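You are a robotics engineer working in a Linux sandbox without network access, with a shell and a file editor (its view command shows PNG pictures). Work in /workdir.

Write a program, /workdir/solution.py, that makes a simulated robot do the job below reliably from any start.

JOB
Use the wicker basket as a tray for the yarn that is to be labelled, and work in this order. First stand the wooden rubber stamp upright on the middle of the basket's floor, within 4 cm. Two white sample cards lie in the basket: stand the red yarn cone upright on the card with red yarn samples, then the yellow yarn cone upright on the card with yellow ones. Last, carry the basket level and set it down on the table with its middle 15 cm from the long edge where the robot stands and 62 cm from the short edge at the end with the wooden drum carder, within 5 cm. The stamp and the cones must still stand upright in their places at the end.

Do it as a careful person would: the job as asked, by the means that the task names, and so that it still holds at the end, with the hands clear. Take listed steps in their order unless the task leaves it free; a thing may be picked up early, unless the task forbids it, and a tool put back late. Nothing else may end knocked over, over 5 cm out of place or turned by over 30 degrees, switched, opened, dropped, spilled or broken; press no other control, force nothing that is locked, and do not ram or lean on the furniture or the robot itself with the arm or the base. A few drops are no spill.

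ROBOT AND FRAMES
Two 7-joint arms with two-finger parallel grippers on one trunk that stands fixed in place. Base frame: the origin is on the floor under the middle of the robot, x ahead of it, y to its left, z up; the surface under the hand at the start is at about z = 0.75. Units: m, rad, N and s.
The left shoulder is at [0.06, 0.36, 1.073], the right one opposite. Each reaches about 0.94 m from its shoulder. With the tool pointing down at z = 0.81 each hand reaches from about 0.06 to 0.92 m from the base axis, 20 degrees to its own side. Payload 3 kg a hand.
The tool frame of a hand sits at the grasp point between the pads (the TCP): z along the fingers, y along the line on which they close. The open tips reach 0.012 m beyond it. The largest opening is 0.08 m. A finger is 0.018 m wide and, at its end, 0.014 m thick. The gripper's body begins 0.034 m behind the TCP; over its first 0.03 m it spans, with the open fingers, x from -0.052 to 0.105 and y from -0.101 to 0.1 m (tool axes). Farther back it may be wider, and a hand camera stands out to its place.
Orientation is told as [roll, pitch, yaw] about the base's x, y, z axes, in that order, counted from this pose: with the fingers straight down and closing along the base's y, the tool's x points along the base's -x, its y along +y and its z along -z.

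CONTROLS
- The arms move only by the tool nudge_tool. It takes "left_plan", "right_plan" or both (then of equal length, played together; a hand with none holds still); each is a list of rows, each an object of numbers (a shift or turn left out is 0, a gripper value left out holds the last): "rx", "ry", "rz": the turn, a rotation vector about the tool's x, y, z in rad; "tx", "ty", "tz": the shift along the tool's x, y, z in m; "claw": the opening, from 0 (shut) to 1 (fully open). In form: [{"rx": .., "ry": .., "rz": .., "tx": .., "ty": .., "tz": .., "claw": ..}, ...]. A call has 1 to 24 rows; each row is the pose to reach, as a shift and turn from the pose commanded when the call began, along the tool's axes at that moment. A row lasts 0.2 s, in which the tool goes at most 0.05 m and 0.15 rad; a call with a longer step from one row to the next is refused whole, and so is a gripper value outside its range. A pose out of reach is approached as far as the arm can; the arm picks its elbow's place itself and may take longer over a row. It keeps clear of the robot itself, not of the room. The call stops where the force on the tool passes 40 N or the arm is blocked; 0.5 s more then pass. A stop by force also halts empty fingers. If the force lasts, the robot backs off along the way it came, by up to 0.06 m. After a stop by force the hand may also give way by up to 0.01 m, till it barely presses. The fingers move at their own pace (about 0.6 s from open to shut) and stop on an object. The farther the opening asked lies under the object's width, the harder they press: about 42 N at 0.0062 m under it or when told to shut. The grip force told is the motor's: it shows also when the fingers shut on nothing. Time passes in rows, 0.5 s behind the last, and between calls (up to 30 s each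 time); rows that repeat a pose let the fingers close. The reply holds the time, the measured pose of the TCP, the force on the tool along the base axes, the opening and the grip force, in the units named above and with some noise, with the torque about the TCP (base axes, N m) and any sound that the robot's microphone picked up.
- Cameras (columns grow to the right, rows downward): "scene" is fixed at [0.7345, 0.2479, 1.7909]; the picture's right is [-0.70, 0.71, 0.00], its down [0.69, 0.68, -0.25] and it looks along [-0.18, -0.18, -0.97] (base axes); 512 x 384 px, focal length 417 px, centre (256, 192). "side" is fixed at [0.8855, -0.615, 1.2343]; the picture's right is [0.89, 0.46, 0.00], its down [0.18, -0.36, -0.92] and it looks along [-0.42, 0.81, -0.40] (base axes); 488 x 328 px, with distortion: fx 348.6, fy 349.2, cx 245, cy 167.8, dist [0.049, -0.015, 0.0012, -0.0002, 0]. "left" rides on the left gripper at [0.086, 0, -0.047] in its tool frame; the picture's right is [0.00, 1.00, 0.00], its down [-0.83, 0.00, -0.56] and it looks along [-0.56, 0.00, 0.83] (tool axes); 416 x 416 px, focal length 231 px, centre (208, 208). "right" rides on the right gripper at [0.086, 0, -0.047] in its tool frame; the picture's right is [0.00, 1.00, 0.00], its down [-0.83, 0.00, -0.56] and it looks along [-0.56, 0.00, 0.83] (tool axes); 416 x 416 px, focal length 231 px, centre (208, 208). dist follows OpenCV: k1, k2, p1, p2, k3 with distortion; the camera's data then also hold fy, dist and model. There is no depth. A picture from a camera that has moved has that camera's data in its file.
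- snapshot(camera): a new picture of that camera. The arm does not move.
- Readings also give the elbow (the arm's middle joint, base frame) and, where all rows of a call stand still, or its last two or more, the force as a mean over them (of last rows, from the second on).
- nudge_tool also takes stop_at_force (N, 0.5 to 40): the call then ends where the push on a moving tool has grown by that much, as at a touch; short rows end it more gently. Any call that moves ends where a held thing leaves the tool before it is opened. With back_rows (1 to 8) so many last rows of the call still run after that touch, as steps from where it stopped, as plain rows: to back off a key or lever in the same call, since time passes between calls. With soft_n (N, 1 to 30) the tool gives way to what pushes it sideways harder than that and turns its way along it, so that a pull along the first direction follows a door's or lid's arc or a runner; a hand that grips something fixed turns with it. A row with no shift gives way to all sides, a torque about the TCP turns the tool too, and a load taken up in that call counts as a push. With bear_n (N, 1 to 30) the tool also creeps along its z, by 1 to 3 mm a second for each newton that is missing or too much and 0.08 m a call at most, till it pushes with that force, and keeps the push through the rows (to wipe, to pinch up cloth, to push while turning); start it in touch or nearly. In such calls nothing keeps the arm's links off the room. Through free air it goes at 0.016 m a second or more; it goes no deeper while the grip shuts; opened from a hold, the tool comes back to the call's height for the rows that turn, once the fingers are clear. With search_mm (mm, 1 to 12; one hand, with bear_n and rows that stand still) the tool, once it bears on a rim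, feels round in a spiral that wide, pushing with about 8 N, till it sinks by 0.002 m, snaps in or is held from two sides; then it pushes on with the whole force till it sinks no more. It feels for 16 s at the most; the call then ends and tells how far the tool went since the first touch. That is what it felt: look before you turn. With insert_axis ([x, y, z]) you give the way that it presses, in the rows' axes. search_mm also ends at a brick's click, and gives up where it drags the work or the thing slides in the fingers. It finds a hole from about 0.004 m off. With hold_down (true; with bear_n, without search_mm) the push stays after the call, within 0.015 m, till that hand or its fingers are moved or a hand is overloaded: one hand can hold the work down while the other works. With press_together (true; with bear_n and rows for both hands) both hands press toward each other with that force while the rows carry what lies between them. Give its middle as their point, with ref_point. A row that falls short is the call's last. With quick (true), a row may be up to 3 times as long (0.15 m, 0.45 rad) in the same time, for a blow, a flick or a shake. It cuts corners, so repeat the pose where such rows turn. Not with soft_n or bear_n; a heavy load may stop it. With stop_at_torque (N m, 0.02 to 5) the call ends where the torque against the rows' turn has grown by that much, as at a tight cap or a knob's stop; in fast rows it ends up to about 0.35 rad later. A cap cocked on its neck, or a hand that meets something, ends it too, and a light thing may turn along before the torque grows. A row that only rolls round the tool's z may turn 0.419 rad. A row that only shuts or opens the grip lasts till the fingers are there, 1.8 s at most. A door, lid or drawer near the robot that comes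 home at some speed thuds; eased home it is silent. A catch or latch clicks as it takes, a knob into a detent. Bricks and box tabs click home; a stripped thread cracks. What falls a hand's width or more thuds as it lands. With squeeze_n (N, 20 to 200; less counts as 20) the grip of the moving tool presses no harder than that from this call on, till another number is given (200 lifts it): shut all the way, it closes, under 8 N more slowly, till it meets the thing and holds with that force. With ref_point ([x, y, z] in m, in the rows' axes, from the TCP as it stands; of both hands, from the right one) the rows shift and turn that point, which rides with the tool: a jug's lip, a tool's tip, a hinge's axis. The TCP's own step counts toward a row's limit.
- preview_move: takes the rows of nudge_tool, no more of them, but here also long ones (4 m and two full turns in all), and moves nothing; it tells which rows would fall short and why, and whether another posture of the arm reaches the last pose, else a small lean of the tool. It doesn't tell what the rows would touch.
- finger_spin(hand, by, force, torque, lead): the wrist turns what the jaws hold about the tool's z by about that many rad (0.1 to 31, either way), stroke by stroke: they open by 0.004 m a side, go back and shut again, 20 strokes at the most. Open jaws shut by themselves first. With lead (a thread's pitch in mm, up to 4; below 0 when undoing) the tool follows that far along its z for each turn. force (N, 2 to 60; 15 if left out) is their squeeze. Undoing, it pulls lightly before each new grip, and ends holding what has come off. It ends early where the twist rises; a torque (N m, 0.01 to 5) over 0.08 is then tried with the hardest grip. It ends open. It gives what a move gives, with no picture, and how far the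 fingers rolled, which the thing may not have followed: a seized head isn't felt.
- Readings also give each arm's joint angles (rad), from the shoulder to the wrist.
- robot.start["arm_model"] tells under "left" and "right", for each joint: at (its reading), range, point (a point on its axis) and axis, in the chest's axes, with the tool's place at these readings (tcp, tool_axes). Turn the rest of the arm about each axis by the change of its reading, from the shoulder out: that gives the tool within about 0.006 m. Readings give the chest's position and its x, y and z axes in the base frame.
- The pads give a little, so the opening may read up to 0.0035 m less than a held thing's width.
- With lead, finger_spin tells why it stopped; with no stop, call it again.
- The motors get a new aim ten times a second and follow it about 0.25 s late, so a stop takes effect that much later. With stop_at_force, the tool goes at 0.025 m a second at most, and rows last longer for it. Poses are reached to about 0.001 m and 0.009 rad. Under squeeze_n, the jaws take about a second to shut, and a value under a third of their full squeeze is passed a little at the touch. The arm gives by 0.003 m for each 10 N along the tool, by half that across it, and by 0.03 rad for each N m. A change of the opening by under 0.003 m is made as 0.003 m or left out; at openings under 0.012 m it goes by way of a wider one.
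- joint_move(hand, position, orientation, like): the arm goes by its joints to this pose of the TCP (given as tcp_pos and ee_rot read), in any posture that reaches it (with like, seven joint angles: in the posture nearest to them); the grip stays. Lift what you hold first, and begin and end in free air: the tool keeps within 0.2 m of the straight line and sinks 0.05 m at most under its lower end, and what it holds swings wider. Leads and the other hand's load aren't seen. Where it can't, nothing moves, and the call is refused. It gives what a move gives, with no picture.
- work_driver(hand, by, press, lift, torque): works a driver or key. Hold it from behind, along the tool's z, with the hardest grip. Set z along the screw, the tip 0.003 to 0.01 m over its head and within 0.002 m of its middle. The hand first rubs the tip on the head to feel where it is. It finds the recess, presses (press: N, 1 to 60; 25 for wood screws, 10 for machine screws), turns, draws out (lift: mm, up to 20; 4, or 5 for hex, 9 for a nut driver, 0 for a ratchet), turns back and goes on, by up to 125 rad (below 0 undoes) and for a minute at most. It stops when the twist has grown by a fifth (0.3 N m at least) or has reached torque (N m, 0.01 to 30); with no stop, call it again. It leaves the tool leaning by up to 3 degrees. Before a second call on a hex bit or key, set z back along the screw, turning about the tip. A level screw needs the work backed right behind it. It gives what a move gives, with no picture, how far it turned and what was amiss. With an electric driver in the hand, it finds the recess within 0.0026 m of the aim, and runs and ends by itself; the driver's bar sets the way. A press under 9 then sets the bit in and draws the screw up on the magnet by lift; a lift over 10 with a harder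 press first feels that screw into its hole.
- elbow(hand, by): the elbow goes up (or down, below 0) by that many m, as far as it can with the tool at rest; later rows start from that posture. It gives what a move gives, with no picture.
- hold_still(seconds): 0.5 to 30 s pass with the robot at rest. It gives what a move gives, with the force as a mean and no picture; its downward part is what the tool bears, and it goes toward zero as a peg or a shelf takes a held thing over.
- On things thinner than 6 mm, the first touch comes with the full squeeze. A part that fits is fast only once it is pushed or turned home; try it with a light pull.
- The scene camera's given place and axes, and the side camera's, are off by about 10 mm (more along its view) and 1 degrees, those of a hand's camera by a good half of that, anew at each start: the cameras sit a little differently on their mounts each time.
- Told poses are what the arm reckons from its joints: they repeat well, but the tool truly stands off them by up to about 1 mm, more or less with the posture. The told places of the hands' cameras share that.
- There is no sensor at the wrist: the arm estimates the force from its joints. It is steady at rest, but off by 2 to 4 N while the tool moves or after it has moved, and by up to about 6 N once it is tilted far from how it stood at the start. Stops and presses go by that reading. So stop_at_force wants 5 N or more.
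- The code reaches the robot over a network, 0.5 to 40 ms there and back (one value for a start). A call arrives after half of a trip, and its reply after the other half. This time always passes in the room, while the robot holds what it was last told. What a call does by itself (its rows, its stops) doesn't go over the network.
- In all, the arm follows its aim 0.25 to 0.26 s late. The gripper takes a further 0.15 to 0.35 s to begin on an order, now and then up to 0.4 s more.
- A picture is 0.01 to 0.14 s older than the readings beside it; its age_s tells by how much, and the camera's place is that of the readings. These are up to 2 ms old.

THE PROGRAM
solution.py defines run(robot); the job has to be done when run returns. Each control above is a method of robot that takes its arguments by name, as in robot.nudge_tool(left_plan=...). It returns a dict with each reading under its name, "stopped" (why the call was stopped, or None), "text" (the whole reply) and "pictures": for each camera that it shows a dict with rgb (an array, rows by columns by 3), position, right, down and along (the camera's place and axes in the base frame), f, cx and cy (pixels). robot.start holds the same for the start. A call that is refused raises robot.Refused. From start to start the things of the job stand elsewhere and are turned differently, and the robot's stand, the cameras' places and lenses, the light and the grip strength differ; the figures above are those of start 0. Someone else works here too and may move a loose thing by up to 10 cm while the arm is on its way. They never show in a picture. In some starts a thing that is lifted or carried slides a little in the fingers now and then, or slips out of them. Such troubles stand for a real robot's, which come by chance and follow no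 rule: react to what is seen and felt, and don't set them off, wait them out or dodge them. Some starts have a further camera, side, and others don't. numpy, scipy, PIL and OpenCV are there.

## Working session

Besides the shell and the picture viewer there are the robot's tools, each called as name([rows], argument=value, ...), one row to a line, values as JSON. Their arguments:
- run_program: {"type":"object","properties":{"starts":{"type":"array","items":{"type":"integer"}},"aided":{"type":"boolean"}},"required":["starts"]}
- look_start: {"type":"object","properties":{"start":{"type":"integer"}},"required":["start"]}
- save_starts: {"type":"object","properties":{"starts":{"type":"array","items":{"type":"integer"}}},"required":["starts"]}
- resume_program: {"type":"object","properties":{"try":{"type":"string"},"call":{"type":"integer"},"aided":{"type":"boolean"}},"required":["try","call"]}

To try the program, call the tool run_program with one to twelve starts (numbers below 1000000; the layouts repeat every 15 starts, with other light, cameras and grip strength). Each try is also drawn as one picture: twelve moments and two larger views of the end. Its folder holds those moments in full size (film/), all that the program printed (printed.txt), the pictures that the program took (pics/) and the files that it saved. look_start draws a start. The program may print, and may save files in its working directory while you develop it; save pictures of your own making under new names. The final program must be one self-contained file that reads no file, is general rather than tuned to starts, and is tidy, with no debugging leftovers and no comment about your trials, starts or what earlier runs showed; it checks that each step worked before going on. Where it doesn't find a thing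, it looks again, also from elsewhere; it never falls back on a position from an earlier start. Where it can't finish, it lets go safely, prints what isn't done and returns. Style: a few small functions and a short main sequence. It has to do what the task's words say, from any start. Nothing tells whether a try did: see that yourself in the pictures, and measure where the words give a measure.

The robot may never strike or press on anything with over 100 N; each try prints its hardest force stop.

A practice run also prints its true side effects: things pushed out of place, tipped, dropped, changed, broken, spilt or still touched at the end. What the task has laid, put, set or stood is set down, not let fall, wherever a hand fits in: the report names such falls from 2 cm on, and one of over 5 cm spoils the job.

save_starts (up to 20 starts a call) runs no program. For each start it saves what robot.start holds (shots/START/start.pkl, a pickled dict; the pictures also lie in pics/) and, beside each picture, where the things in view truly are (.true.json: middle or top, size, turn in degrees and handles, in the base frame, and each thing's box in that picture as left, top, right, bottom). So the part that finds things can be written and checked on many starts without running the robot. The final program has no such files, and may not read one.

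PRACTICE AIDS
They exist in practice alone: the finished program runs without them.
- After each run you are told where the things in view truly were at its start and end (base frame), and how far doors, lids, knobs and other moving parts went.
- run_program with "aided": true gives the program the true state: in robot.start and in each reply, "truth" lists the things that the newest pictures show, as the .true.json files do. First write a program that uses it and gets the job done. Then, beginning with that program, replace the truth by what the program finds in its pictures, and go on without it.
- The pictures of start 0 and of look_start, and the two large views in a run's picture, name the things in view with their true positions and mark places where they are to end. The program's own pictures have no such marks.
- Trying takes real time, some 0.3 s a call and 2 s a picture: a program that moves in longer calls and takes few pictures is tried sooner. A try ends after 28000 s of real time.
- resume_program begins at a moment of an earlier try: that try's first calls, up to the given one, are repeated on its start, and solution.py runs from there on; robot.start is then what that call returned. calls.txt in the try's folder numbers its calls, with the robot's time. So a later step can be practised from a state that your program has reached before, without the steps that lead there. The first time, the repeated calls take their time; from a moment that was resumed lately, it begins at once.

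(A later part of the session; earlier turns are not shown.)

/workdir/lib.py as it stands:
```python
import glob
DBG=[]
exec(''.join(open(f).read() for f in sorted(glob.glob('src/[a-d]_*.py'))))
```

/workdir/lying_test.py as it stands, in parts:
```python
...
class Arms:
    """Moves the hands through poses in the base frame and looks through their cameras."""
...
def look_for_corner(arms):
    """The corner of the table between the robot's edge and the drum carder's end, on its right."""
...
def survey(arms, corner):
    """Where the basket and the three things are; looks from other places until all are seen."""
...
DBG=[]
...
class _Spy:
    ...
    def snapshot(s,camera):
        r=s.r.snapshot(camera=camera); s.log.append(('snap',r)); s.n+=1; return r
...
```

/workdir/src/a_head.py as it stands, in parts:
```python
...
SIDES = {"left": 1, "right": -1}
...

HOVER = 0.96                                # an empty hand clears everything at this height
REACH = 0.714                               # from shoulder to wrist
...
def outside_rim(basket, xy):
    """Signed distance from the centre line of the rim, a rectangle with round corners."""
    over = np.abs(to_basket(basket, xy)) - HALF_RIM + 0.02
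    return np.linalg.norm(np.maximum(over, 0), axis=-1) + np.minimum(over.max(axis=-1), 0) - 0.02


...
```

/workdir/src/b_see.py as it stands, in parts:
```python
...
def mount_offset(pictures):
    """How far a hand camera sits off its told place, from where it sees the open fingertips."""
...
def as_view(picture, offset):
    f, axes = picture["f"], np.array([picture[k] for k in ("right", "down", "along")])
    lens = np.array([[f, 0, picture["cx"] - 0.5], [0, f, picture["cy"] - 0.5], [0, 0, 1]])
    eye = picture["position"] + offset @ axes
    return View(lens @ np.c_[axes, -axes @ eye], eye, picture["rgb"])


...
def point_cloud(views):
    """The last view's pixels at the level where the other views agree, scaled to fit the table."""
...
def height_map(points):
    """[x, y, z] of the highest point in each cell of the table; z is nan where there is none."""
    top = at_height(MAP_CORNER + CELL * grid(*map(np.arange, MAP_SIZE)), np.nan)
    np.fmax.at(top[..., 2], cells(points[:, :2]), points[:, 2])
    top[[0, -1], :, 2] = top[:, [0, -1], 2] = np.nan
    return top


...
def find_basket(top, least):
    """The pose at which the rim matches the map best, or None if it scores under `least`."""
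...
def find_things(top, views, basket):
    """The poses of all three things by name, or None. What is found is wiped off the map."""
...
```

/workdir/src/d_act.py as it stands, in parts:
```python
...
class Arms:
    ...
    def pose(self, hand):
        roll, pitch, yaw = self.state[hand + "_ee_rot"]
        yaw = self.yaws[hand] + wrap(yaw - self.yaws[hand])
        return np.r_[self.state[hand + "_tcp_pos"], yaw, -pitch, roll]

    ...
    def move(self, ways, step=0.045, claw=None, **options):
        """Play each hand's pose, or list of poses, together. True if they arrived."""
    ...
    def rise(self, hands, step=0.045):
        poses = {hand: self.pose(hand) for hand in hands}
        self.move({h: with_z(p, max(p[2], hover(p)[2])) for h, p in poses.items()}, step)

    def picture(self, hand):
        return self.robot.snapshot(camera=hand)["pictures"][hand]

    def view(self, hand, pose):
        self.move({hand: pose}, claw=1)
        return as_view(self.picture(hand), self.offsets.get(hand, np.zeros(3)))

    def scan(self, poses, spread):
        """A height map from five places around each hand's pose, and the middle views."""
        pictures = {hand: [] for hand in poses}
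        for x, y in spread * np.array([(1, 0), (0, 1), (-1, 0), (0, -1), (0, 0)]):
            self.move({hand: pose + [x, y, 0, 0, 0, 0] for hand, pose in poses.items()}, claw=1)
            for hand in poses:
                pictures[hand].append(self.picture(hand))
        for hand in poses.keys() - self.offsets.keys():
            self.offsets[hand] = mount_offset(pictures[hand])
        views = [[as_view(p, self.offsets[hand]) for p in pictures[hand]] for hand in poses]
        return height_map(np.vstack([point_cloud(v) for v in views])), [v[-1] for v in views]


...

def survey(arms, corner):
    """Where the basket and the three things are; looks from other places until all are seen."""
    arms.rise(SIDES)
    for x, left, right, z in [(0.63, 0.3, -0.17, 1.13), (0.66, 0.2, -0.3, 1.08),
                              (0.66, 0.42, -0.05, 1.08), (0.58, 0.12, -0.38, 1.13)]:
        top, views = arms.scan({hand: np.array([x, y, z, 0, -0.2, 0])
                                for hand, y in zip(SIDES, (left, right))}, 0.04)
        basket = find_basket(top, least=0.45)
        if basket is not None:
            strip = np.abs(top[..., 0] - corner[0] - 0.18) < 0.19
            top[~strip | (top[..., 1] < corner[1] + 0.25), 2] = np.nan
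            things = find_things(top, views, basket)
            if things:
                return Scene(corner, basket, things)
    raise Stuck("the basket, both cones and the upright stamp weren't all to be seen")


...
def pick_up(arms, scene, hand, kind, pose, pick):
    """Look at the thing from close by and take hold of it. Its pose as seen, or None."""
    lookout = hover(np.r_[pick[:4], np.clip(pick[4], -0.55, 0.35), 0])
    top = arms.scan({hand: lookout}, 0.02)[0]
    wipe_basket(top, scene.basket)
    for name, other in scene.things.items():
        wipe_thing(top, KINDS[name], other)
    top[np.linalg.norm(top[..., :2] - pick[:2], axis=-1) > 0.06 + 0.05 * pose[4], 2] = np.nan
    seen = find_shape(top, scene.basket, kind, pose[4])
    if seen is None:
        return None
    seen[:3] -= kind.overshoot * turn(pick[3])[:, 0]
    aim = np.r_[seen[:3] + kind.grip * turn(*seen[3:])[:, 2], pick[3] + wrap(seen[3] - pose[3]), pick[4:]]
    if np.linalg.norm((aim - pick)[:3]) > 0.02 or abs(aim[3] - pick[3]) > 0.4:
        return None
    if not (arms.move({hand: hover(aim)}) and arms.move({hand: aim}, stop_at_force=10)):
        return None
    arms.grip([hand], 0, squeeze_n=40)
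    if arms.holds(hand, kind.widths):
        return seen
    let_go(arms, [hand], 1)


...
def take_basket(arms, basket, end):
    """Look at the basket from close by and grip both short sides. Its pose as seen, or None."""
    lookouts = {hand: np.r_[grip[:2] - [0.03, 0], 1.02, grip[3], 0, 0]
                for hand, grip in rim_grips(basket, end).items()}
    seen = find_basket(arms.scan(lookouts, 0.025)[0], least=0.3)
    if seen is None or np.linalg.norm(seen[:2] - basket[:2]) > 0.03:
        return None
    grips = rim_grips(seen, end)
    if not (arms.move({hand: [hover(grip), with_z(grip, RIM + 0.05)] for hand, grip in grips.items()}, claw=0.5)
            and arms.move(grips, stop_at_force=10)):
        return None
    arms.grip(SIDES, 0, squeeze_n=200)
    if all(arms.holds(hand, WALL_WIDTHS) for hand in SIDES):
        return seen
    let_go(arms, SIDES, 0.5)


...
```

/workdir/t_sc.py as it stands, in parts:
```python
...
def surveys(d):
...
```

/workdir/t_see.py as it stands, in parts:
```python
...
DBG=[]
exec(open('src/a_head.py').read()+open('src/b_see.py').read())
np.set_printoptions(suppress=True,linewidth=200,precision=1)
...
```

View /workdir/v/a.png

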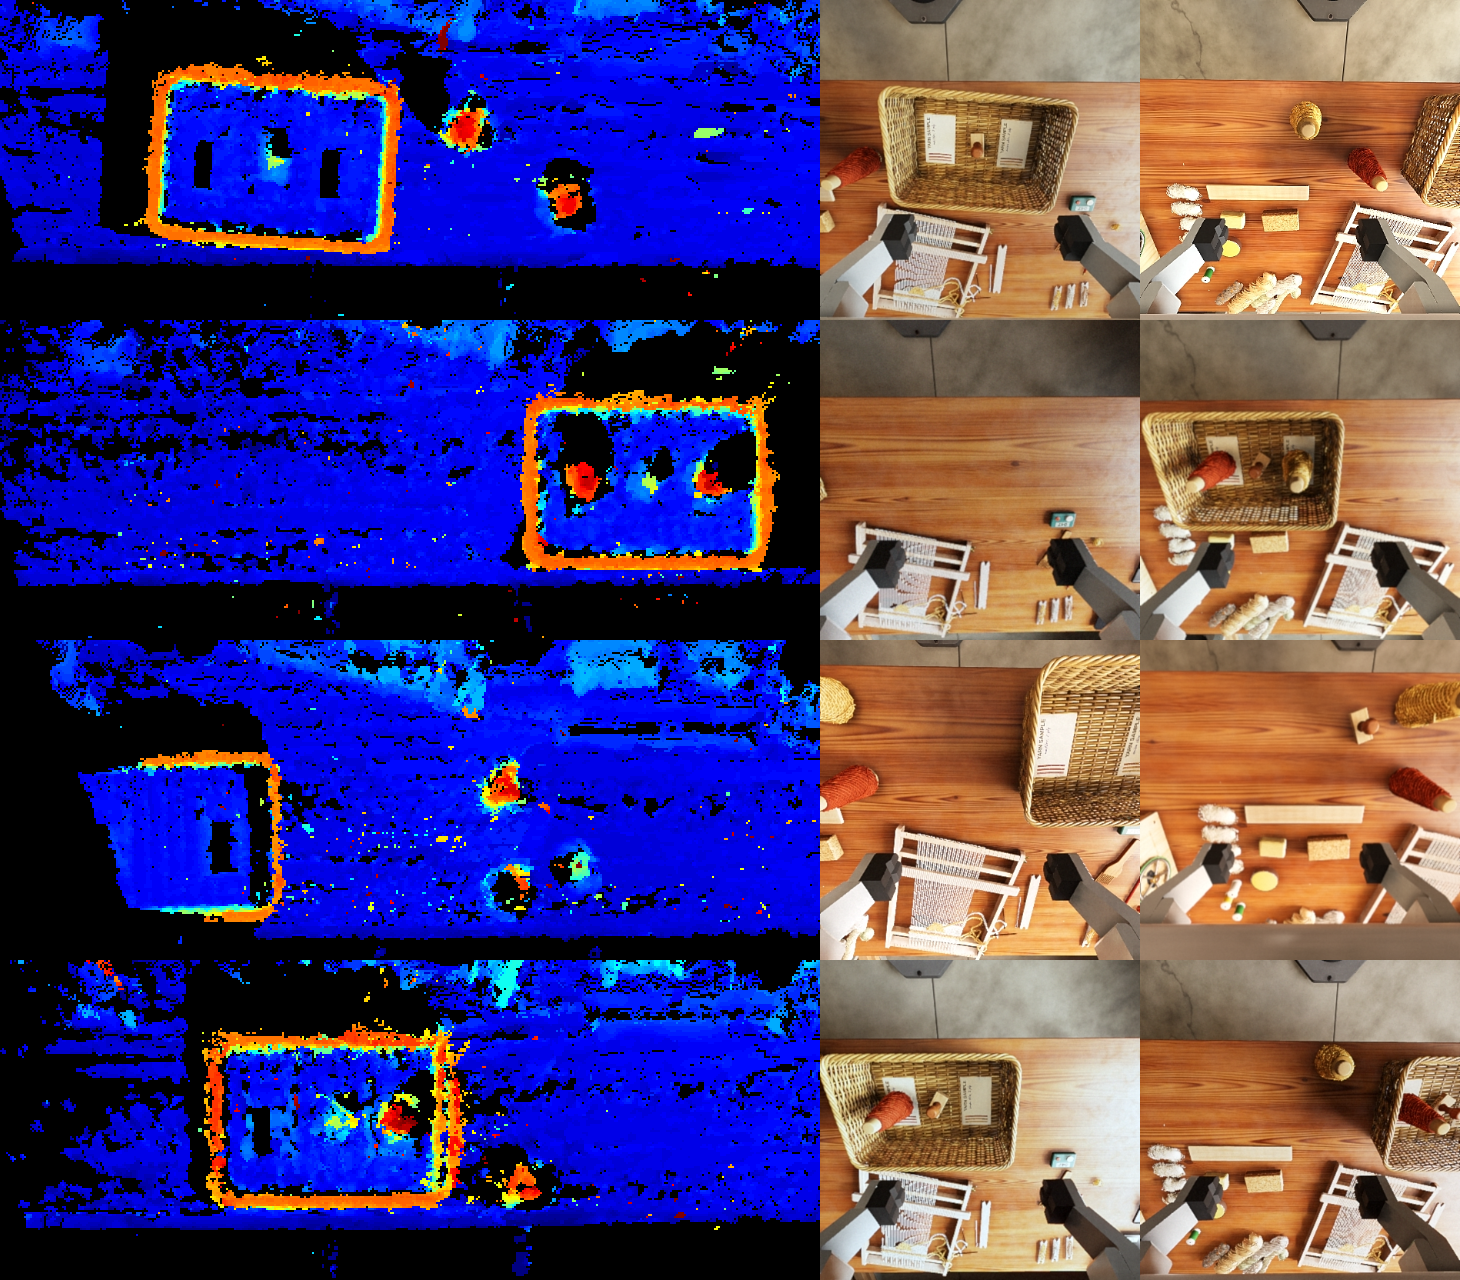

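```bash
cd /workdir && cat > t_sc5.py <<'E'
import pickle,sys,numpy as np,cv2
from lib import *
D=pickle.load(open('cache/surveys.pkl','rb'))
for k in map(int,sys.argv[1:]):
    d,i,V,T=D[k]; b=T['wicker basket']; B=np.r_[b['centre'][:2],np.radians((b['yaw']%180)-90)]
    log=pickle.load(open(d+'/log.pkl','rb'))
    print(k,d,i,[ (round(p['age_s'],2)) for t,r in log[i-14:i+1] if t=='snap' for p in r['pictures'].values()])
    for h in V:
        P=point_cloud(V[h]); rim=P[(np.abs(outside_rim(B,P[:,:2]))<0.02)&(P[:,2]>0.86)]; low=P[P[:,2]<0.79]
        fl=P[(outside_rim(B,P[:,:2])<-0.04)&(P[:,2]<0.79)]
        print('  ',h,len(P),'rim z',np.round(np.percentile(rim[:,2],[25,50,75]),3) if len(rim) else None,'low',np.round(np.percentile(low[:,2],[10,40,60,90]),3),'floor',np.round(np.median(fl[:,2]),3) if len(fl) else None)
    print('  ',[ (r['left_tcp_pos'],r['left_ee_rot']) for t,r in log[i-15:i+1] if t=='move'])
E
python3 t_sc5.py 159 160 161 162 163; grep -n ">> survey" runs/032_start204/out.txt | cut -c1-450
```

```text
159 runs/032_start204 55 [0.09, 0.08, 0.07, 0.09, 0.07, 0.09, 0.08, 0.07, 0.07, 0.07]
   left 79657 rim z [0.869 0.875 0.878] low [0.738 0.75  0.753 0.768] floor 0.756
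   right 89272 rim z [0.87  0.873 0.873] low [0.744 0.75  0.756 0.777] floor 0.75
   [([0.4502, 0.5789, 1.15], [0.003, 0.0, -0.004]), ([0.6698, 0.3008, 1.13], [0.0, 0.199, 0.005]), ([0.6308, 0.3398, 1.13], [0.0, 0.199, -0.003]), ([0.5899, 0.3002, 1.13], [0.002, 0.203, -0.002]), ([0.6294, 0.2611, 1.1309], [-0.002, 0.201, -0.002]), ([0.6305, 0.297, 1.1291], [-0.002, 0.201, -0.002])]
160 runs/032_start204 90 [0.08, 0.07, 0.06, 0.08, 0.08, 0.07, 0.09, 0.08, 0.07, 0.06]
   left 81752 rim z [0.87  0.873 0.876] low [0.741 0.75  0.753 0.771] floor 0.756
   right 88674 rim z [0.867 0.873 0.876] low [0.744 0.75  0.753 0.777] floor 0.75
   [([0.6898, 0.2002, 0.9725], [-0.003, 0.0, -0.695]), ([0.6697, 0.2996, 1.1294], [-0.002, 0.203, 0.002]), ([0.63, 0.3399, 1.1306], [-0.002, 0.201, 0.002]), ([0.5904, 0.3015, 1.1295], [0.002, 0.194, -0.003]), ([0.629, 0.2599, 1.1301], [0.005, 0.199, -0.002]), ([0.6309, 0.2973, 1.1294], [-0.003, 0.203, 0.005])]
161 runs/032_start204 125 [0.09, 0.08, 0.06, 0.07, 0.07, 0.08, 0.07, 0.06, 0.09, 0.06]
   left 71316 rim z [0.866 0.872 0.878] low [0.741 0.75  0.756 0.774] floor 0.759
   right 77964 rim z [0.87  0.876 0.885] low [0.738 0.75  0.753 0.768] floor 0.759
   [([0.45, 0.5823, 1.1499], [-0.002, 0.0, -0.002]), ([0.6698, 0.2997, 1.1301], [0.002, 0.197, 0.005]), ([0.6313, 0.34, 1.1299], [0.002, 0.199, -0.005]), ([0.5898, 0.3018, 1.1301], [-0.007, 0.203, -0.007]), ([0.6298, 0.2592, 1.1306], [0.004, 0.201, 0.003]), ([0.6287, 0.298, 1.1298], [0.0, 0.2, 0.002])]
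162 runs/032_start204 159 [0.06, 0.09, 0.08, 0.07, 0.09, 0.09, 0.09, 0.07, 0.06, 0.07]
   left 80477 rim z [0.871 0.877 0.88 ] low [0.738 0.75  0.756 0.774] floor 0.759
   right 89439 rim z [0.87  0.873 0.873] low [0.744 0.75  0.756 0.774] floor 0.753
   [([0.6344, -0.0555, 1.0245], [-0.002, 0.005, -0.883]), ([0.6704, 0.2998, 1.1307], [-0.002, 0.199, 0.0]), ([0.631, 0.3396, 1.1297], [0.001, 0.201, -0.002]), ([0.59, 0.3008, 1.1304], [0.001, 0.201, -0.002]), ([0.6291, 0.2609, 1.1297], [0.0, 0.201, -0.002]), ([0.6307, 0.2966, 1.1302], [0.002, 0.201, 0.007])]
163 runs/032_start204 193 [0.07, 0.08, 0.09, 0.07, 0.09, 0.07, 0.08, 0.07, 0.06, 0.09]
   left 79674 rim z [0.869 0.875 0.878] low [0.738 0.75  0.756 0.768] floor 0.759
   right 88866 rim z [0.865 0.868 0.871] low [0.744 0.75  0.753 0.771] floor 0.753
   [([0.6316, -0.0556, 1.0249], [0.005, -0.007, -0.871]), ([0.6699, 0.2989, 1.1306], [0.002, 0.199, 0.004]), ([0.6301, 0.3413, 1.1299], [0.002, 0.199, 0.002]), ([0.5899, 0.2999, 1.1302], [-0.003, 0.201, -0.009]), ([0.6301, 0.2609, 1.13], [-0.003, 0.201, 0.004]), ([0.6299, 0.2984, 1.1297], [0.003, 0.199, -0.003])]
5:>> survey [] (array([0.687, 0.201, 0.005]), {'stamp': array([ 0.631, -0.26 ,  0.75 ,  0.   ,  0.   ]), 'red cone': array([ 0.782, -0.094,  0.75 ,  0.   ,  0.   ]), 'yellow cone': array([ 0.589, -0.092,  0.75 ,  0.   ,  0.   ])}) ('basket', (0.77)) ('cone', (0.58)) ('cone', (0.44)) ('knob', (0.53)) ('hue', (0.35), (0.7)) cpu 3.1
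21:>> survey [] (array([0.689, 0.201, 0.007]), {'stamp': array([ 0.61 , -0.205,  0.75 ,  0.   ,  0.   ]), 'red cone': array([ 0.783, -0.095,  0.75 ,  0.   ,  0.   ]), 'yellow cone': array([ 0.589, -0.093,  0.75 ,  0.   ,  0.   ])}) ('basket', (0.88)) ('cone', (0.59)) ('cone', (0.48)) ('knob', (0.51)) ('hue', (0.35), (0.69)) cpu 3.2
36:>> survey [] (array([0.69 , 0.2  , 0.002]), {'stamp': array([0.69 , 0.196, 0.758, 0.   , 0.   ]), 'red cone': array([ 0.781, -0.094,  0.75 ,  0.   ,  0.   ]), 'yellow cone': array([ 0.589, -0.092,  0.75 ,  0.   ,  0.   ])}) ('basket', (0.81)) ('cone', (0.6)) ('cone', (0.46)) ('knob', (0.58)) ('hue', (0.35), (0.7)) cpu 2.5
51:>> survey [] (array([ 0.688,  0.205, -0.004]), {'stamp': array([0.685, 0.194, 0.758, 0.   , 0.   ]), 'red cone': array([0.689, 0.104, 0.758, 0.   , 0.   ]), 'yellow cone': array([ 0.588, -0.092,  0.75 ,  0.   ,  0.   ])}) ('basket', (0.68)) ('cone', (0.35)) ('cone', (0.38)) ('knob', (0.31)) ('hue', (0.35), (0.57)) cpu 1.8
65:>> survey [] (array([0.688, 0.201, 0.003]), {'stamp': array([0.69 , 0.194, 0.758, 0.   , 0.   ]), 'red cone': array([0.691, 0.102, 0.758, 0.   , 0.   ]), 'yellow cone': array([ 0.637, -0.058,  0.75 ,  0.   ,  0.   ])}) ('basket', (0.86)) ('cone', (0.55)) ('cone', (0.51)) ('knob', (0.49)) ('hue', (0.38), (0.57)) cpu 2.2
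79:>> survey [] (array([0.688, 0.202, 0.001]), {'stamp': array([0.689, 0.199, 0.758, 0.   , 0.   ]), 'red cone': array([0.691, 0.103, 0.758, 0.   , 0.   ]), 'yellow cone': array([ 0.644, -0.056,  0.75 ,  0.   ,  0.   ])}) ('basket', (0.82)) ('cone', (0.53)) ('cone', (0.46)) ('knob', (0.42)) ('hue', (0.37), (0.57)) cpu 2.0
94:>> survey [] (array([0.689, 0.2  , 0.006]), {'stamp': array([0.687, 0.198, 0.758, 0.   , 0.   ]), 'red cone': array([0.691, 0.102, 0.758, 0.   , 0.   ]), 'yellow cone': array([0.689, 0.292, 0.758, 0.   , 0.   ])}) ('basket', (0.88)) ('cone', (0.53)) ('cone', (0.55)) ('knob', (0.46)) ('hue', (0.26), (0.58)) cpu 2.2
119:>> survey [] (array([ 0.695, -0.284, -0.016]), {'stamp': array([ 0.695, -0.29 ,  0.758,  0.   ,  0.   ]), 'red cone': array([ 0.691, -0.382,  0.758,  0.   ,  0.   ]), 'yellow cone': array([ 0.698, -0.199,  0.758,  0.   ,  0.   ])}) ('basket', (0.76)) ('cone', (0.51)) ('cone', (0.47)) ('knob', (0.36)) ('hue', (0.32), (0.59)) cpu 1.8
```

```bash
cd /workdir && cat exp.py; cat t_age.py | head -30; cat > e6.py <<'E'
def run(robot):
    arms=Arms(robot); corner=look_for_corner(arms); mv=arms.move; res=[]
    for settle in (0,3,0,3,0,3):
        arms.move=lambda ways,**k: mv({h:[p]*(1+settle) for h,p in ways.items()},**k)
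        DBG.clear(); survey(arms,corner); res.append((settle,[float(d[1]) for d in DBG[:4]]))
    print(res)
E
python3 exp.py e6.py
```

```text
import glob,sys
s=''.join(open(f).read() for f in sorted(glob.glob('src/[a-d]_*.py')))+'\nDBG=[]\n'+open(sys.argv[1]).read()
open('solution.py','w').write(s)
from t_pl import *
C=pickle.load(open('closes.pkl','rb')); X=[]
for c in C:
    p=np.float64(c['pts']); near=p[(np.linalg.norm(p[:,:2]-c['true'],axis=1)<0.12)&(p[:,2]<0.77)]
    X.append((np.mean(c['age']),(np.mean(near[np.abs(near[:,2]-np.median(near[:,2]))<0.005,2])-ground(c['b'],c['true']))*1000,c['rot'][2],c['off'][2]*1000))
X=np.array(X); print(np.corrcoef(X.T)); print(C[0]['age'],C[5]['age'],C[9]['age'])
for run in sorted({c['run'] for c in C}): print(run,'%.2f'%np.mean([x[0] for x,c in zip(X,C) if c['run']==run]),[(c['h'][0],round(float(x[1]))) for x,c in zip(X,C) if c['run']==run])
```

run_program(starts=[204,209,12,5], aided=true)

```text
start 204: the program crashed; ended at 3 s after 2 calls; force stops 0; side effects: none; picture: runs/033_start204/film.png
truly, at the start (base frame, m): rubber stamp middle [0.629, -0.253, 0.789], turned -34.0 degrees; wicker basket middle [0.69, 0.2, 0.815], turned -90.0 degrees; red yarn cone middle [0.776, -0.092, 0.825], turned 28.0 degrees; red yarn sample card middle [0.69, 0.105, 0.759], turned 180.0 degrees; yellow yarn cone middle [0.586, -0.09, 0.825], turned 83.0 degrees; yellow yarn sample card middle [0.69, 0.295, 0.759], turned 180.0 degrees; pine table front strip top [0.67, 0.05, 0.75], turned -90.0 degrees
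truly, at the end (base frame, m): rubber stamp middle [0.629, -0.253, 0.789], turned -34.0 degrees; wicker basket middle [0.69, 0.2, 0.815], turned -90.0 degrees; red yarn cone middle [0.776, -0.092, 0.825], turned 28.0 degrees; red yarn sample card middle [0.69, 0.105, 0.759], turned 180.0 degrees; yellow yarn cone middle [0.586, -0.09, 0.825], turned 83.0 degrees; yellow yarn sample card middle [0.69, 0.295, 0.759], turned 180.0 degrees; pine table front strip top [0.67, 0.05, 0.75], turned -90.0 degrees
Traceback (most recent call last):
  File "solution.py", line 721, in run
    DBG.clear(); survey(arms,corner); res.append((settle,[float(d[1]) for d in DBG[:4]]))
                 ~~~~~~^^^^^^^^^^^^^
  File "solution.py", line 561, in survey
    arms.rise(SIDES)
    ~~~~~~~~~^^^^^^^
  File "solution.py", line 522, in rise
    self.move({h: with_z(p, max(p[2], hover(p)[2])) for h, p in poses.items()}, step)
    ~~~~~~~~~^^^^^^^^^^^^^^^^^^^^^^^^^^^^^^^^^^^^^^^^^^^^^^^^^^^^^^^^^^^^^^^^^^^^^^^^
TypeError: run.<locals>.<lambda>() takes 1 positional argument but 2 were given

start 209: the program crashed; ended at 3 s after 2 calls; force stops 0; side effects: none; picture: runs/033_start209/film.png
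truly, at the start (base frame, m): rubber stamp middle [0.689, -0.245, 0.789], turned -142.0 degrees; wicker basket middle [0.686, 0.289, 0.815], turned -94.0 degrees; red yarn cone middle [0.733, 0.0, 0.825], turned -22.0 degrees; red yarn sample card middle [0.68, 0.194, 0.759], turned 176.0 degrees; yellow yarn cone middle [0.623, -0.15, 0.825], turned -74.0 degrees; yellow yarn sample card middle [0.692, 0.384, 0.759], turned 176.0 degrees; pine table front strip top [0.67, 0.1, 0.75], turned -90.0 degrees
truly, at the end (base frame, m): rubber stamp middle [0.689, -0.245, 0.789], turned -142.0 degrees; wicker basket middle [0.686, 0.289, 0.815], turned -94.0 degrees; red yarn cone middle [0.733, 0.0, 0.825], turned -22.0 degrees; red yarn sample card middle [0.68, 0.194, 0.759], turned 176.0 degrees; yellow yarn cone middle [0.623, -0.15, 0.825], turned -74.0 degrees; yellow yarn sample card middle [0.692, 0.384, 0.759], turned 176.0 degrees; pine table front strip top [0.67, 0.1, 0.75], turned -90.0 degrees
Traceback (most recent call last):
  File "solution.py", line 721, in run
    DBG.clear(); survey(arms,corner); res.append((settle,[float(d[1]) for d in DBG[:4]]))
                 ~~~~~~^^^^^^^^^^^^^
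  File "solution.py", line 561, in survey
    arms.rise(SIDES)
    ~~~~~~~~~^^^^^^^
  File "solution.py", line 522, in rise
    self.move({h: with_z(p, max(p[2], hover(p)[2])) for h, p in poses.items()}, step)
    ~~~~~~~~~^^^^^^^^^^^^^^^^^^^^^^^^^^^^^^^^^^^^^^^^^^^^^^^^^^^^^^^^^^^^^^^^^^^^^^^^
TypeError: run.<locals>.<lambda>() takes 1 positional argument but 2 were given

start 12: the program crashed; ended at 3 s after 2 calls; force stops 0; side effects: none; picture: runs/033_start12/film.png
truly, at the start (base frame, m): rubber stamp middle [0.727, -0.18, 0.789], turned -4.0 degrees; wicker basket middle [0.656, 0.383, 0.815], turned 96.0 degrees; red yarn cone middle [0.759, 0.062, 0.825], turned -74.0 degrees; red yarn sample card middle [0.645, 0.477, 0.759], turned 6.0 degrees; yellow yarn cone middle [0.645, -0.012, 0.825], turned 31.0 degrees; yellow yarn sample card middle [0.667, 0.289, 0.759], turned 6.0 degrees; pine table front strip top [0.67, 0.1, 0.75], turned -90.0 degrees
truly, at the end (base frame, m): rubber stamp middle [0.727, -0.18, 0.789], turned -4.0 degrees; wicker basket middle [0.656, 0.383, 0.815], turned 96.0 degrees; red yarn cone middle [0.759, 0.062, 0.825], turned -74.0 degrees; red yarn sample card middle [0.645, 0.477, 0.759], turned 6.0 degrees; yellow yarn cone middle [0.645, -0.012, 0.825], turned 31.0 degrees; yellow yarn sample card middle [0.667, 0.289, 0.759], turned 6.0 degrees; pine table front strip top [0.67, 0.1, 0.75], turned -90.0 degrees
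Traceback (most recent call last):
  File "solution.py", line 721, in run
    DBG.clear(); survey(arms,corner); res.append((settle,[float(d[1]) for d in DBG[:4]]))
                 ~~~~~~^^^^^^^^^^^^^
  File "solution.py", line 561, in survey
    arms.rise(SIDES)
    ~~~~~~~~~^^^^^^^
  File "solution.py", line 522, in rise
    self.move({h: with_z(p, max(p[2], hover(p)[2])) for h, p in poses.items()}, step)
    ~~~~~~~~~^^^^^^^^^^^^^^^^^^^^^^^^^^^^^^^^^^^^^^^^^^^^^^^^^^^^^^^^^^^^^^^^^^^^^^^^
TypeError: run.<locals>.<lambda>() takes 1 positional argument but 2 were given

start 5: the program crashed; ended at 2 s after 2 calls; force stops 0; side effects: none; picture: runs/033_start5/film.png
truly, at the start (base frame, m): rubber stamp middle [0.71, -0.282, 0.789], turned 106.0 degrees; wicker basket middle [0.693, 0.109, 0.815], turned 100.0 degrees; red yarn cone middle [0.742, -0.167, 0.825], turned -83.0 degrees; red yarn sample card middle [0.676, 0.203, 0.759], turned 10.0 degrees; yellow yarn cone middle [0.618, -0.194, 0.825], turned 84.0 degrees; yellow yarn sample card middle [0.71, 0.015, 0.759], turned 10.0 degrees; pine table front strip top [0.67, 0.05, 0.75], turned -90.0 degrees
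truly, at the end (base frame, m): rubber stamp middle [0.71, -0.282, 0.789], turned 106.0 degrees; wicker basket middle [0.693, 0.109, 0.815], turned 100.0 degrees; red yarn cone middle [0.742, -0.167, 0.825], turned -83.0 degrees; red yarn sample card middle [0.676, 0.203, 0.759], turned 10.0 degrees; yellow yarn cone middle [0.618, -0.194, 0.825], turned 84.0 degrees; yellow yarn sample card middle [0.71, 0.015, 0.759], turned 10.0 degrees; pine table front strip top [0.67, 0.05, 0.75], turned -90.0 degrees
Traceback (most recent call last):
  File "solution.py", line 721, in run
    DBG.clear(); survey(arms,corner); res.append((settle,[float(d[1]) for d in DBG[:4]]))
                 ~~~~~~^^^^^^^^^^^^^
  File "solution.py", line 561, in survey
    arms.rise(SIDES)
    ~~~~~~~~~^^^^^^^
  File "solution.py", line 522, in rise
    self.move({h: with_z(p, max(p[2], hover(p)[2])) for h, p in poses.items()}, step)
    ~~~~~~~~~^^^^^^^^^^^^^^^^^^^^^^^^^^^^^^^^^^^^^^^^^^^^^^^^^^^^^^^^^^^^^^^^^^^^^^^^
TypeError: run.<locals>.<lambda>() takes 1 positional argument but 2 were given
```

```bash
cd /workdir && sed -i 's/lambda ways,\*\*k: mv({h:\[p\]\*(1+settle) for h,p in ways.items()},\*\*k)/lambda ways,*a,**k: mv({h:[p]*(1+settle) for h,p in ways.items()},*a,**k)/' e6.py && cat e6.py && python3 exp.py e6.py
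```

```text
def run(robot):
    arms=Arms(robot); corner=look_for_corner(arms); mv=arms.move; res=[]
    for settle in (0,3,0,3,0,3):
        arms.move=lambda ways,*a,**k: mv({h:[p]*(1+settle) for h,p in ways.items()},*a,**k)
        DBG.clear(); survey(arms,corner); res.append((settle,[float(d[1]) for d in DBG[:4]]))
    print(res)
```

run_program(starts=[204,209,5], aided=true)

```text
start 204: the program ran to its end; ended at 66 s after 98 calls; force stops 0; side effects: none; picture: runs/034_start204/film.png
truly, at the start (base frame, m): rubber stamp middle [0.629, -0.253, 0.789], turned -34.0 degrees; wicker basket middle [0.69, 0.2, 0.815], turned -90.0 degrees; red yarn cone middle [0.776, -0.092, 0.825], turned 28.0 degrees; red yarn sample card middle [0.69, 0.105, 0.759], turned 180.0 degrees; yellow yarn cone middle [0.586, -0.09, 0.825], turned 83.0 degrees; yellow yarn sample card middle [0.69, 0.295, 0.759], turned 180.0 degrees; pine table front strip top [0.67, 0.05, 0.75], turned -90.0 degrees
truly, at the end (base frame, m): rubber stamp middle [0.629, -0.253, 0.789], turned -34.0 degrees; wicker basket middle [0.69, 0.2, 0.815], turned -90.0 degrees; red yarn cone middle [0.776, -0.092, 0.825], turned 28.0 degrees; red yarn sample card middle [0.69, 0.105, 0.759], turned 180.0 degrees; yellow yarn cone middle [0.586, -0.09, 0.825], turned 83.0 degrees; yellow yarn sample card middle [0.69, 0.295, 0.759], turned 180.0 degrees; pine table front strip top [0.67, 0.05, 0.75], turned -90.0 degrees
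[(0, [0.85, 0.3, 0.23, 0.34]), (3, [0.85, 0.57, 0.51, 0.49]), (0, [0.87, 0.63, 0.49, 0.53]), (3, [0.85, 0.6, 0.5, 0.47]), (0, [0.81, 0.61, 0.45, 0.5]), (3, [0.86, 0.6, 0.5, 0.55])]

start 209: the program ran to its end; ended at 67 s after 98 calls; force stops 0; side effects: none; picture: runs/034_start209/film.png
truly, at the start (base frame, m): rubber stamp middle [0.689, -0.245, 0.789], turned -142.0 degrees; wicker basket middle [0.686, 0.289, 0.815], turned -94.0 degrees; red yarn cone middle [0.733, 0.0, 0.825], turned -22.0 degrees; red yarn sample card middle [0.68, 0.194, 0.759], turned 176.0 degrees; yellow yarn cone middle [0.623, -0.15, 0.825], turned -74.0 degrees; yellow yarn sample card middle [0.692, 0.384, 0.759], turned 176.0 degrees; pine table front strip top [0.67, 0.1, 0.75], turned -90.0 degrees
truly, at the end (base frame, m): rubber stamp middle [0.689, -0.245, 0.789], turned -142.0 degrees; wicker basket middle [0.686, 0.289, 0.815], turned -94.0 degrees; red yarn cone middle [0.733, 0.0, 0.825], turned -22.0 degrees; red yarn sample card middle [0.68, 0.194, 0.759], turned 176.0 degrees; yellow yarn cone middle [0.623, -0.15, 0.825], turned -74.0 degrees; yellow yarn sample card middle [0.692, 0.384, 0.759], turned 176.0 degrees; pine table front strip top [0.67, 0.1, 0.75], turned -90.0 degrees; wide shed stick middle [0.845, -0.285, 0.754], turned -90.0 degrees
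[(0, [0.9, 0.59, 0.57, 0.73]), (3, [0.8, 0.64, 0.59, 0.8]), (0, [0.87, 0.57, 0.6, 0.78]), (3, [0.75, 0.6, 0.59, 0.74]), (0, [0.72, 0.59, 0.61, 0.8]), (3, [0.79, 0.6, 0.6, 0.8])]

start 5: the program ran to its end; ended at 66 s after 98 calls; force stops 0; side effects: none; picture: runs/034_start5/film.png
truly, at the start (base frame, m): rubber stamp middle [0.71, -0.282, 0.789], turned 106.0 degrees; wicker basket middle [0.693, 0.109, 0.815], turned 100.0 degrees; red yarn cone middle [0.742, -0.167, 0.825], turned -83.0 degrees; red yarn sample card middle [0.676, 0.203, 0.759], turned 10.0 degrees; yellow yarn cone middle [0.618, -0.194, 0.825], turned 84.0 degrees; yellow yarn sample card middle [0.71, 0.015, 0.759], turned 10.0 degrees; pine table front strip top [0.67, 0.05, 0.75], turned -90.0 degrees
truly, at the end (base frame, m): rubber stamp middle [0.71, -0.282, 0.789], turned 106.0 degrees; wicker basket middle [0.693, 0.109, 0.815], turned 100.0 degrees; red yarn cone middle [0.742, -0.167, 0.825], turned -83.0 degrees; red yarn sample card middle [0.676, 0.203, 0.759], turned 10.0 degrees; yellow yarn cone middle [0.618, -0.194, 0.825], turned 84.0 degrees; yellow yarn sample card middle [0.71, 0.015, 0.759], turned 10.0 degrees; pine table front strip top [0.67, 0.05, 0.75], turned -90.0 degrees
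[(0, [0.75, 0.61, 0.54, 0.74]), (3, [0.81, 0.68, 0.55, 0.78]), (0, [0.87, 0.64, 0.56, 0.73]), (3, [0.79, 0.68, 0.57, 0.77]), (0, [0.76, 0.57, 0.49, 0.61]), (3, [0.8, 0.66, 0.55, 0.75])]
```

```bash
cd /workdir && cp -r src src_v1 && python3 - <<'E'
def sub(f,a,b):
    s=open(f).read(); assert s.count(a)==1,(f,a,s.count(a)); open(f,'w').write(s.replace(a,b))
f='src/d_act.py'
import os
print(os.listdir('src'))
s=open(f).read(); print(s[:200])
sub(f,'''    def picture(self, hand):
        return self.robot.snapshot(camera=hand)["pictures"][hand]

    def view(self, hand, pose):
        self.move({hand: pose}, claw=1)
        return as_view(self.picture(hand), self.offsets.get(hand, np.zeros(3)))

    def scan(self, poses, spread):
        """A height map from five places around each hand's pose, and the middle views."""
        pictures = {hand: [] for hand in poses}
        for x, y in spread * np.array([(1, 0), (0, 1), (-1, 0), (0, -1), (0, 0)]):
            self.move({hand: pose + [x, y, 0, 0, 0, 0] for hand, pose in poses.items()}, claw=1)
            for hand in poses:
                pictures[hand].append(self.picture(hand))
        for hand in poses.keys() - self.offsets.keys():
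            self.offsets[hand] = mount_offset(pictures[hand])
        views = [[as_view(p, self.offsets[hand]) for p in pictures[hand]] for hand in poses]
        return height_map(np.vstack([point_cloud(v) for v in views])), [v[-1] for v in views]
''','''    def pictures(self, poses):
        """Each hand's picture, taken once it has come to rest at its pose."""
        self.move({hand: [pose] * 4 for hand, pose in poses.items()}, claw=1)
        return {hand: self.robot.snapshot(camera=hand)["pictures"][hand] for hand in poses}

    def view(self, hand, pose):
        return as_view(self.pictures({hand: pose})[hand], self.offsets.get(hand, np.zeros(3)))

    def scan(self, poses, spread):
        """The points seen from five places around each hand's pose, and the middle views."""
        shots = [self.pictures({hand: pose + [x, y, 0, 0, 0, 0] for hand, pose in poses.items()})
                 for x, y in spread * np.array([(1, 0), (0, 1), (-1, 0), (0, -1), (0, 0)])]
        for hand in poses.keys() - self.offsets.keys():
            self.offsets[hand] = mount_offset([shot[hand] for shot in shots])
        views = [[as_view(shot[hand], self.offsets[hand]) for shot in shots] for hand in poses]
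        return np.vstack([point_cloud(v) for v in views]), [v[-1] for v in views]
''')
sub(f,'''def survey(arms, corner):
    """Where the basket and the three things are; looks from other places until all are seen."""
    arms.rise(SIDES)
    for x, left, right, z in [(0.63, 0.3, -0.17, 1.13), (0.66, 0.2, -0.3, 1.08),
                              (0.66, 0.42, -0.05, 1.08), (0.58, 0.12, -0.38, 1.13)]:
        top, views = arms.scan({hand: np.array([x, y, z, 0, -0.2, 0])
                                for hand, y in zip(SIDES, (left, right))}, 0.04)
        basket = find_basket(top, least=0.45)
''','''def survey(arms, corner, first=0):
    """Where the basket and the three things are; adds looks from other places until all are seen."""
    arms.rise(SIDES)
    scans = []
    for x, *ys in np.roll(LOOKOUTS, -first, axis=0):
        scans.append(arms.scan({hand: np.array([x, y, 1.13, 0, -0.2, 0]) for hand, y in zip(SIDES, ys)}, 0.04))
        top = height_map(np.vstack([points for points, _ in scans]))
        basket = find_basket(top, least=0.5)
''')
sub(f,'things = find_things(top, views, basket)','things = find_things(top, [view for _, views in scans for view in views], basket)')
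sub(f,'top = arms.scan({hand: lookout}, 0.02)[0]','top = height_map(arms.scan({hand: lookout}, 0.02)[0])')
sub(f,'find_basket(arms.scan(lookouts, 0.025)[0], least=0.3)','find_basket(height_map(arms.scan(lookouts, 0.025)[0]), least=0.3)')
sub('src/a_head.py','''HOVER = 0.96 ''','''LOOKOUTS = [(0.63, 0.3, -0.17), (0.66, 0.45, 0.0), (0.66, 0.15, -0.35), (0.58, 0.35, -0.1)]   # x, left y, right y

HOVER = 0.96 ''')
E
grep -n "def move_thing" -A200 src/d_act.py | head -5
```

```text
['a_head.py', 'z_dev.py', 'b_see.py', 'd_act.py', 'c_plan.py']

# ---------------------------------------------------------------- the robot

class Arms:
    """Moves the hands through poses in the base frame and looks through their cameras."""

    def __init__(
158:def move_thing(arms, scene, name, target):
159-    """Take a thing to its target, or one stage nearer. True if it was set down at the target."""
160-    kind, pose = KINDS[name], scene.things[name]
161-    scene = scene._replace(things={n: p for n, p in scene.things.items() if n != name})
162-    for leans in (kind.leans, (-5, 5), (-10, 10), (-20, 20)):
```

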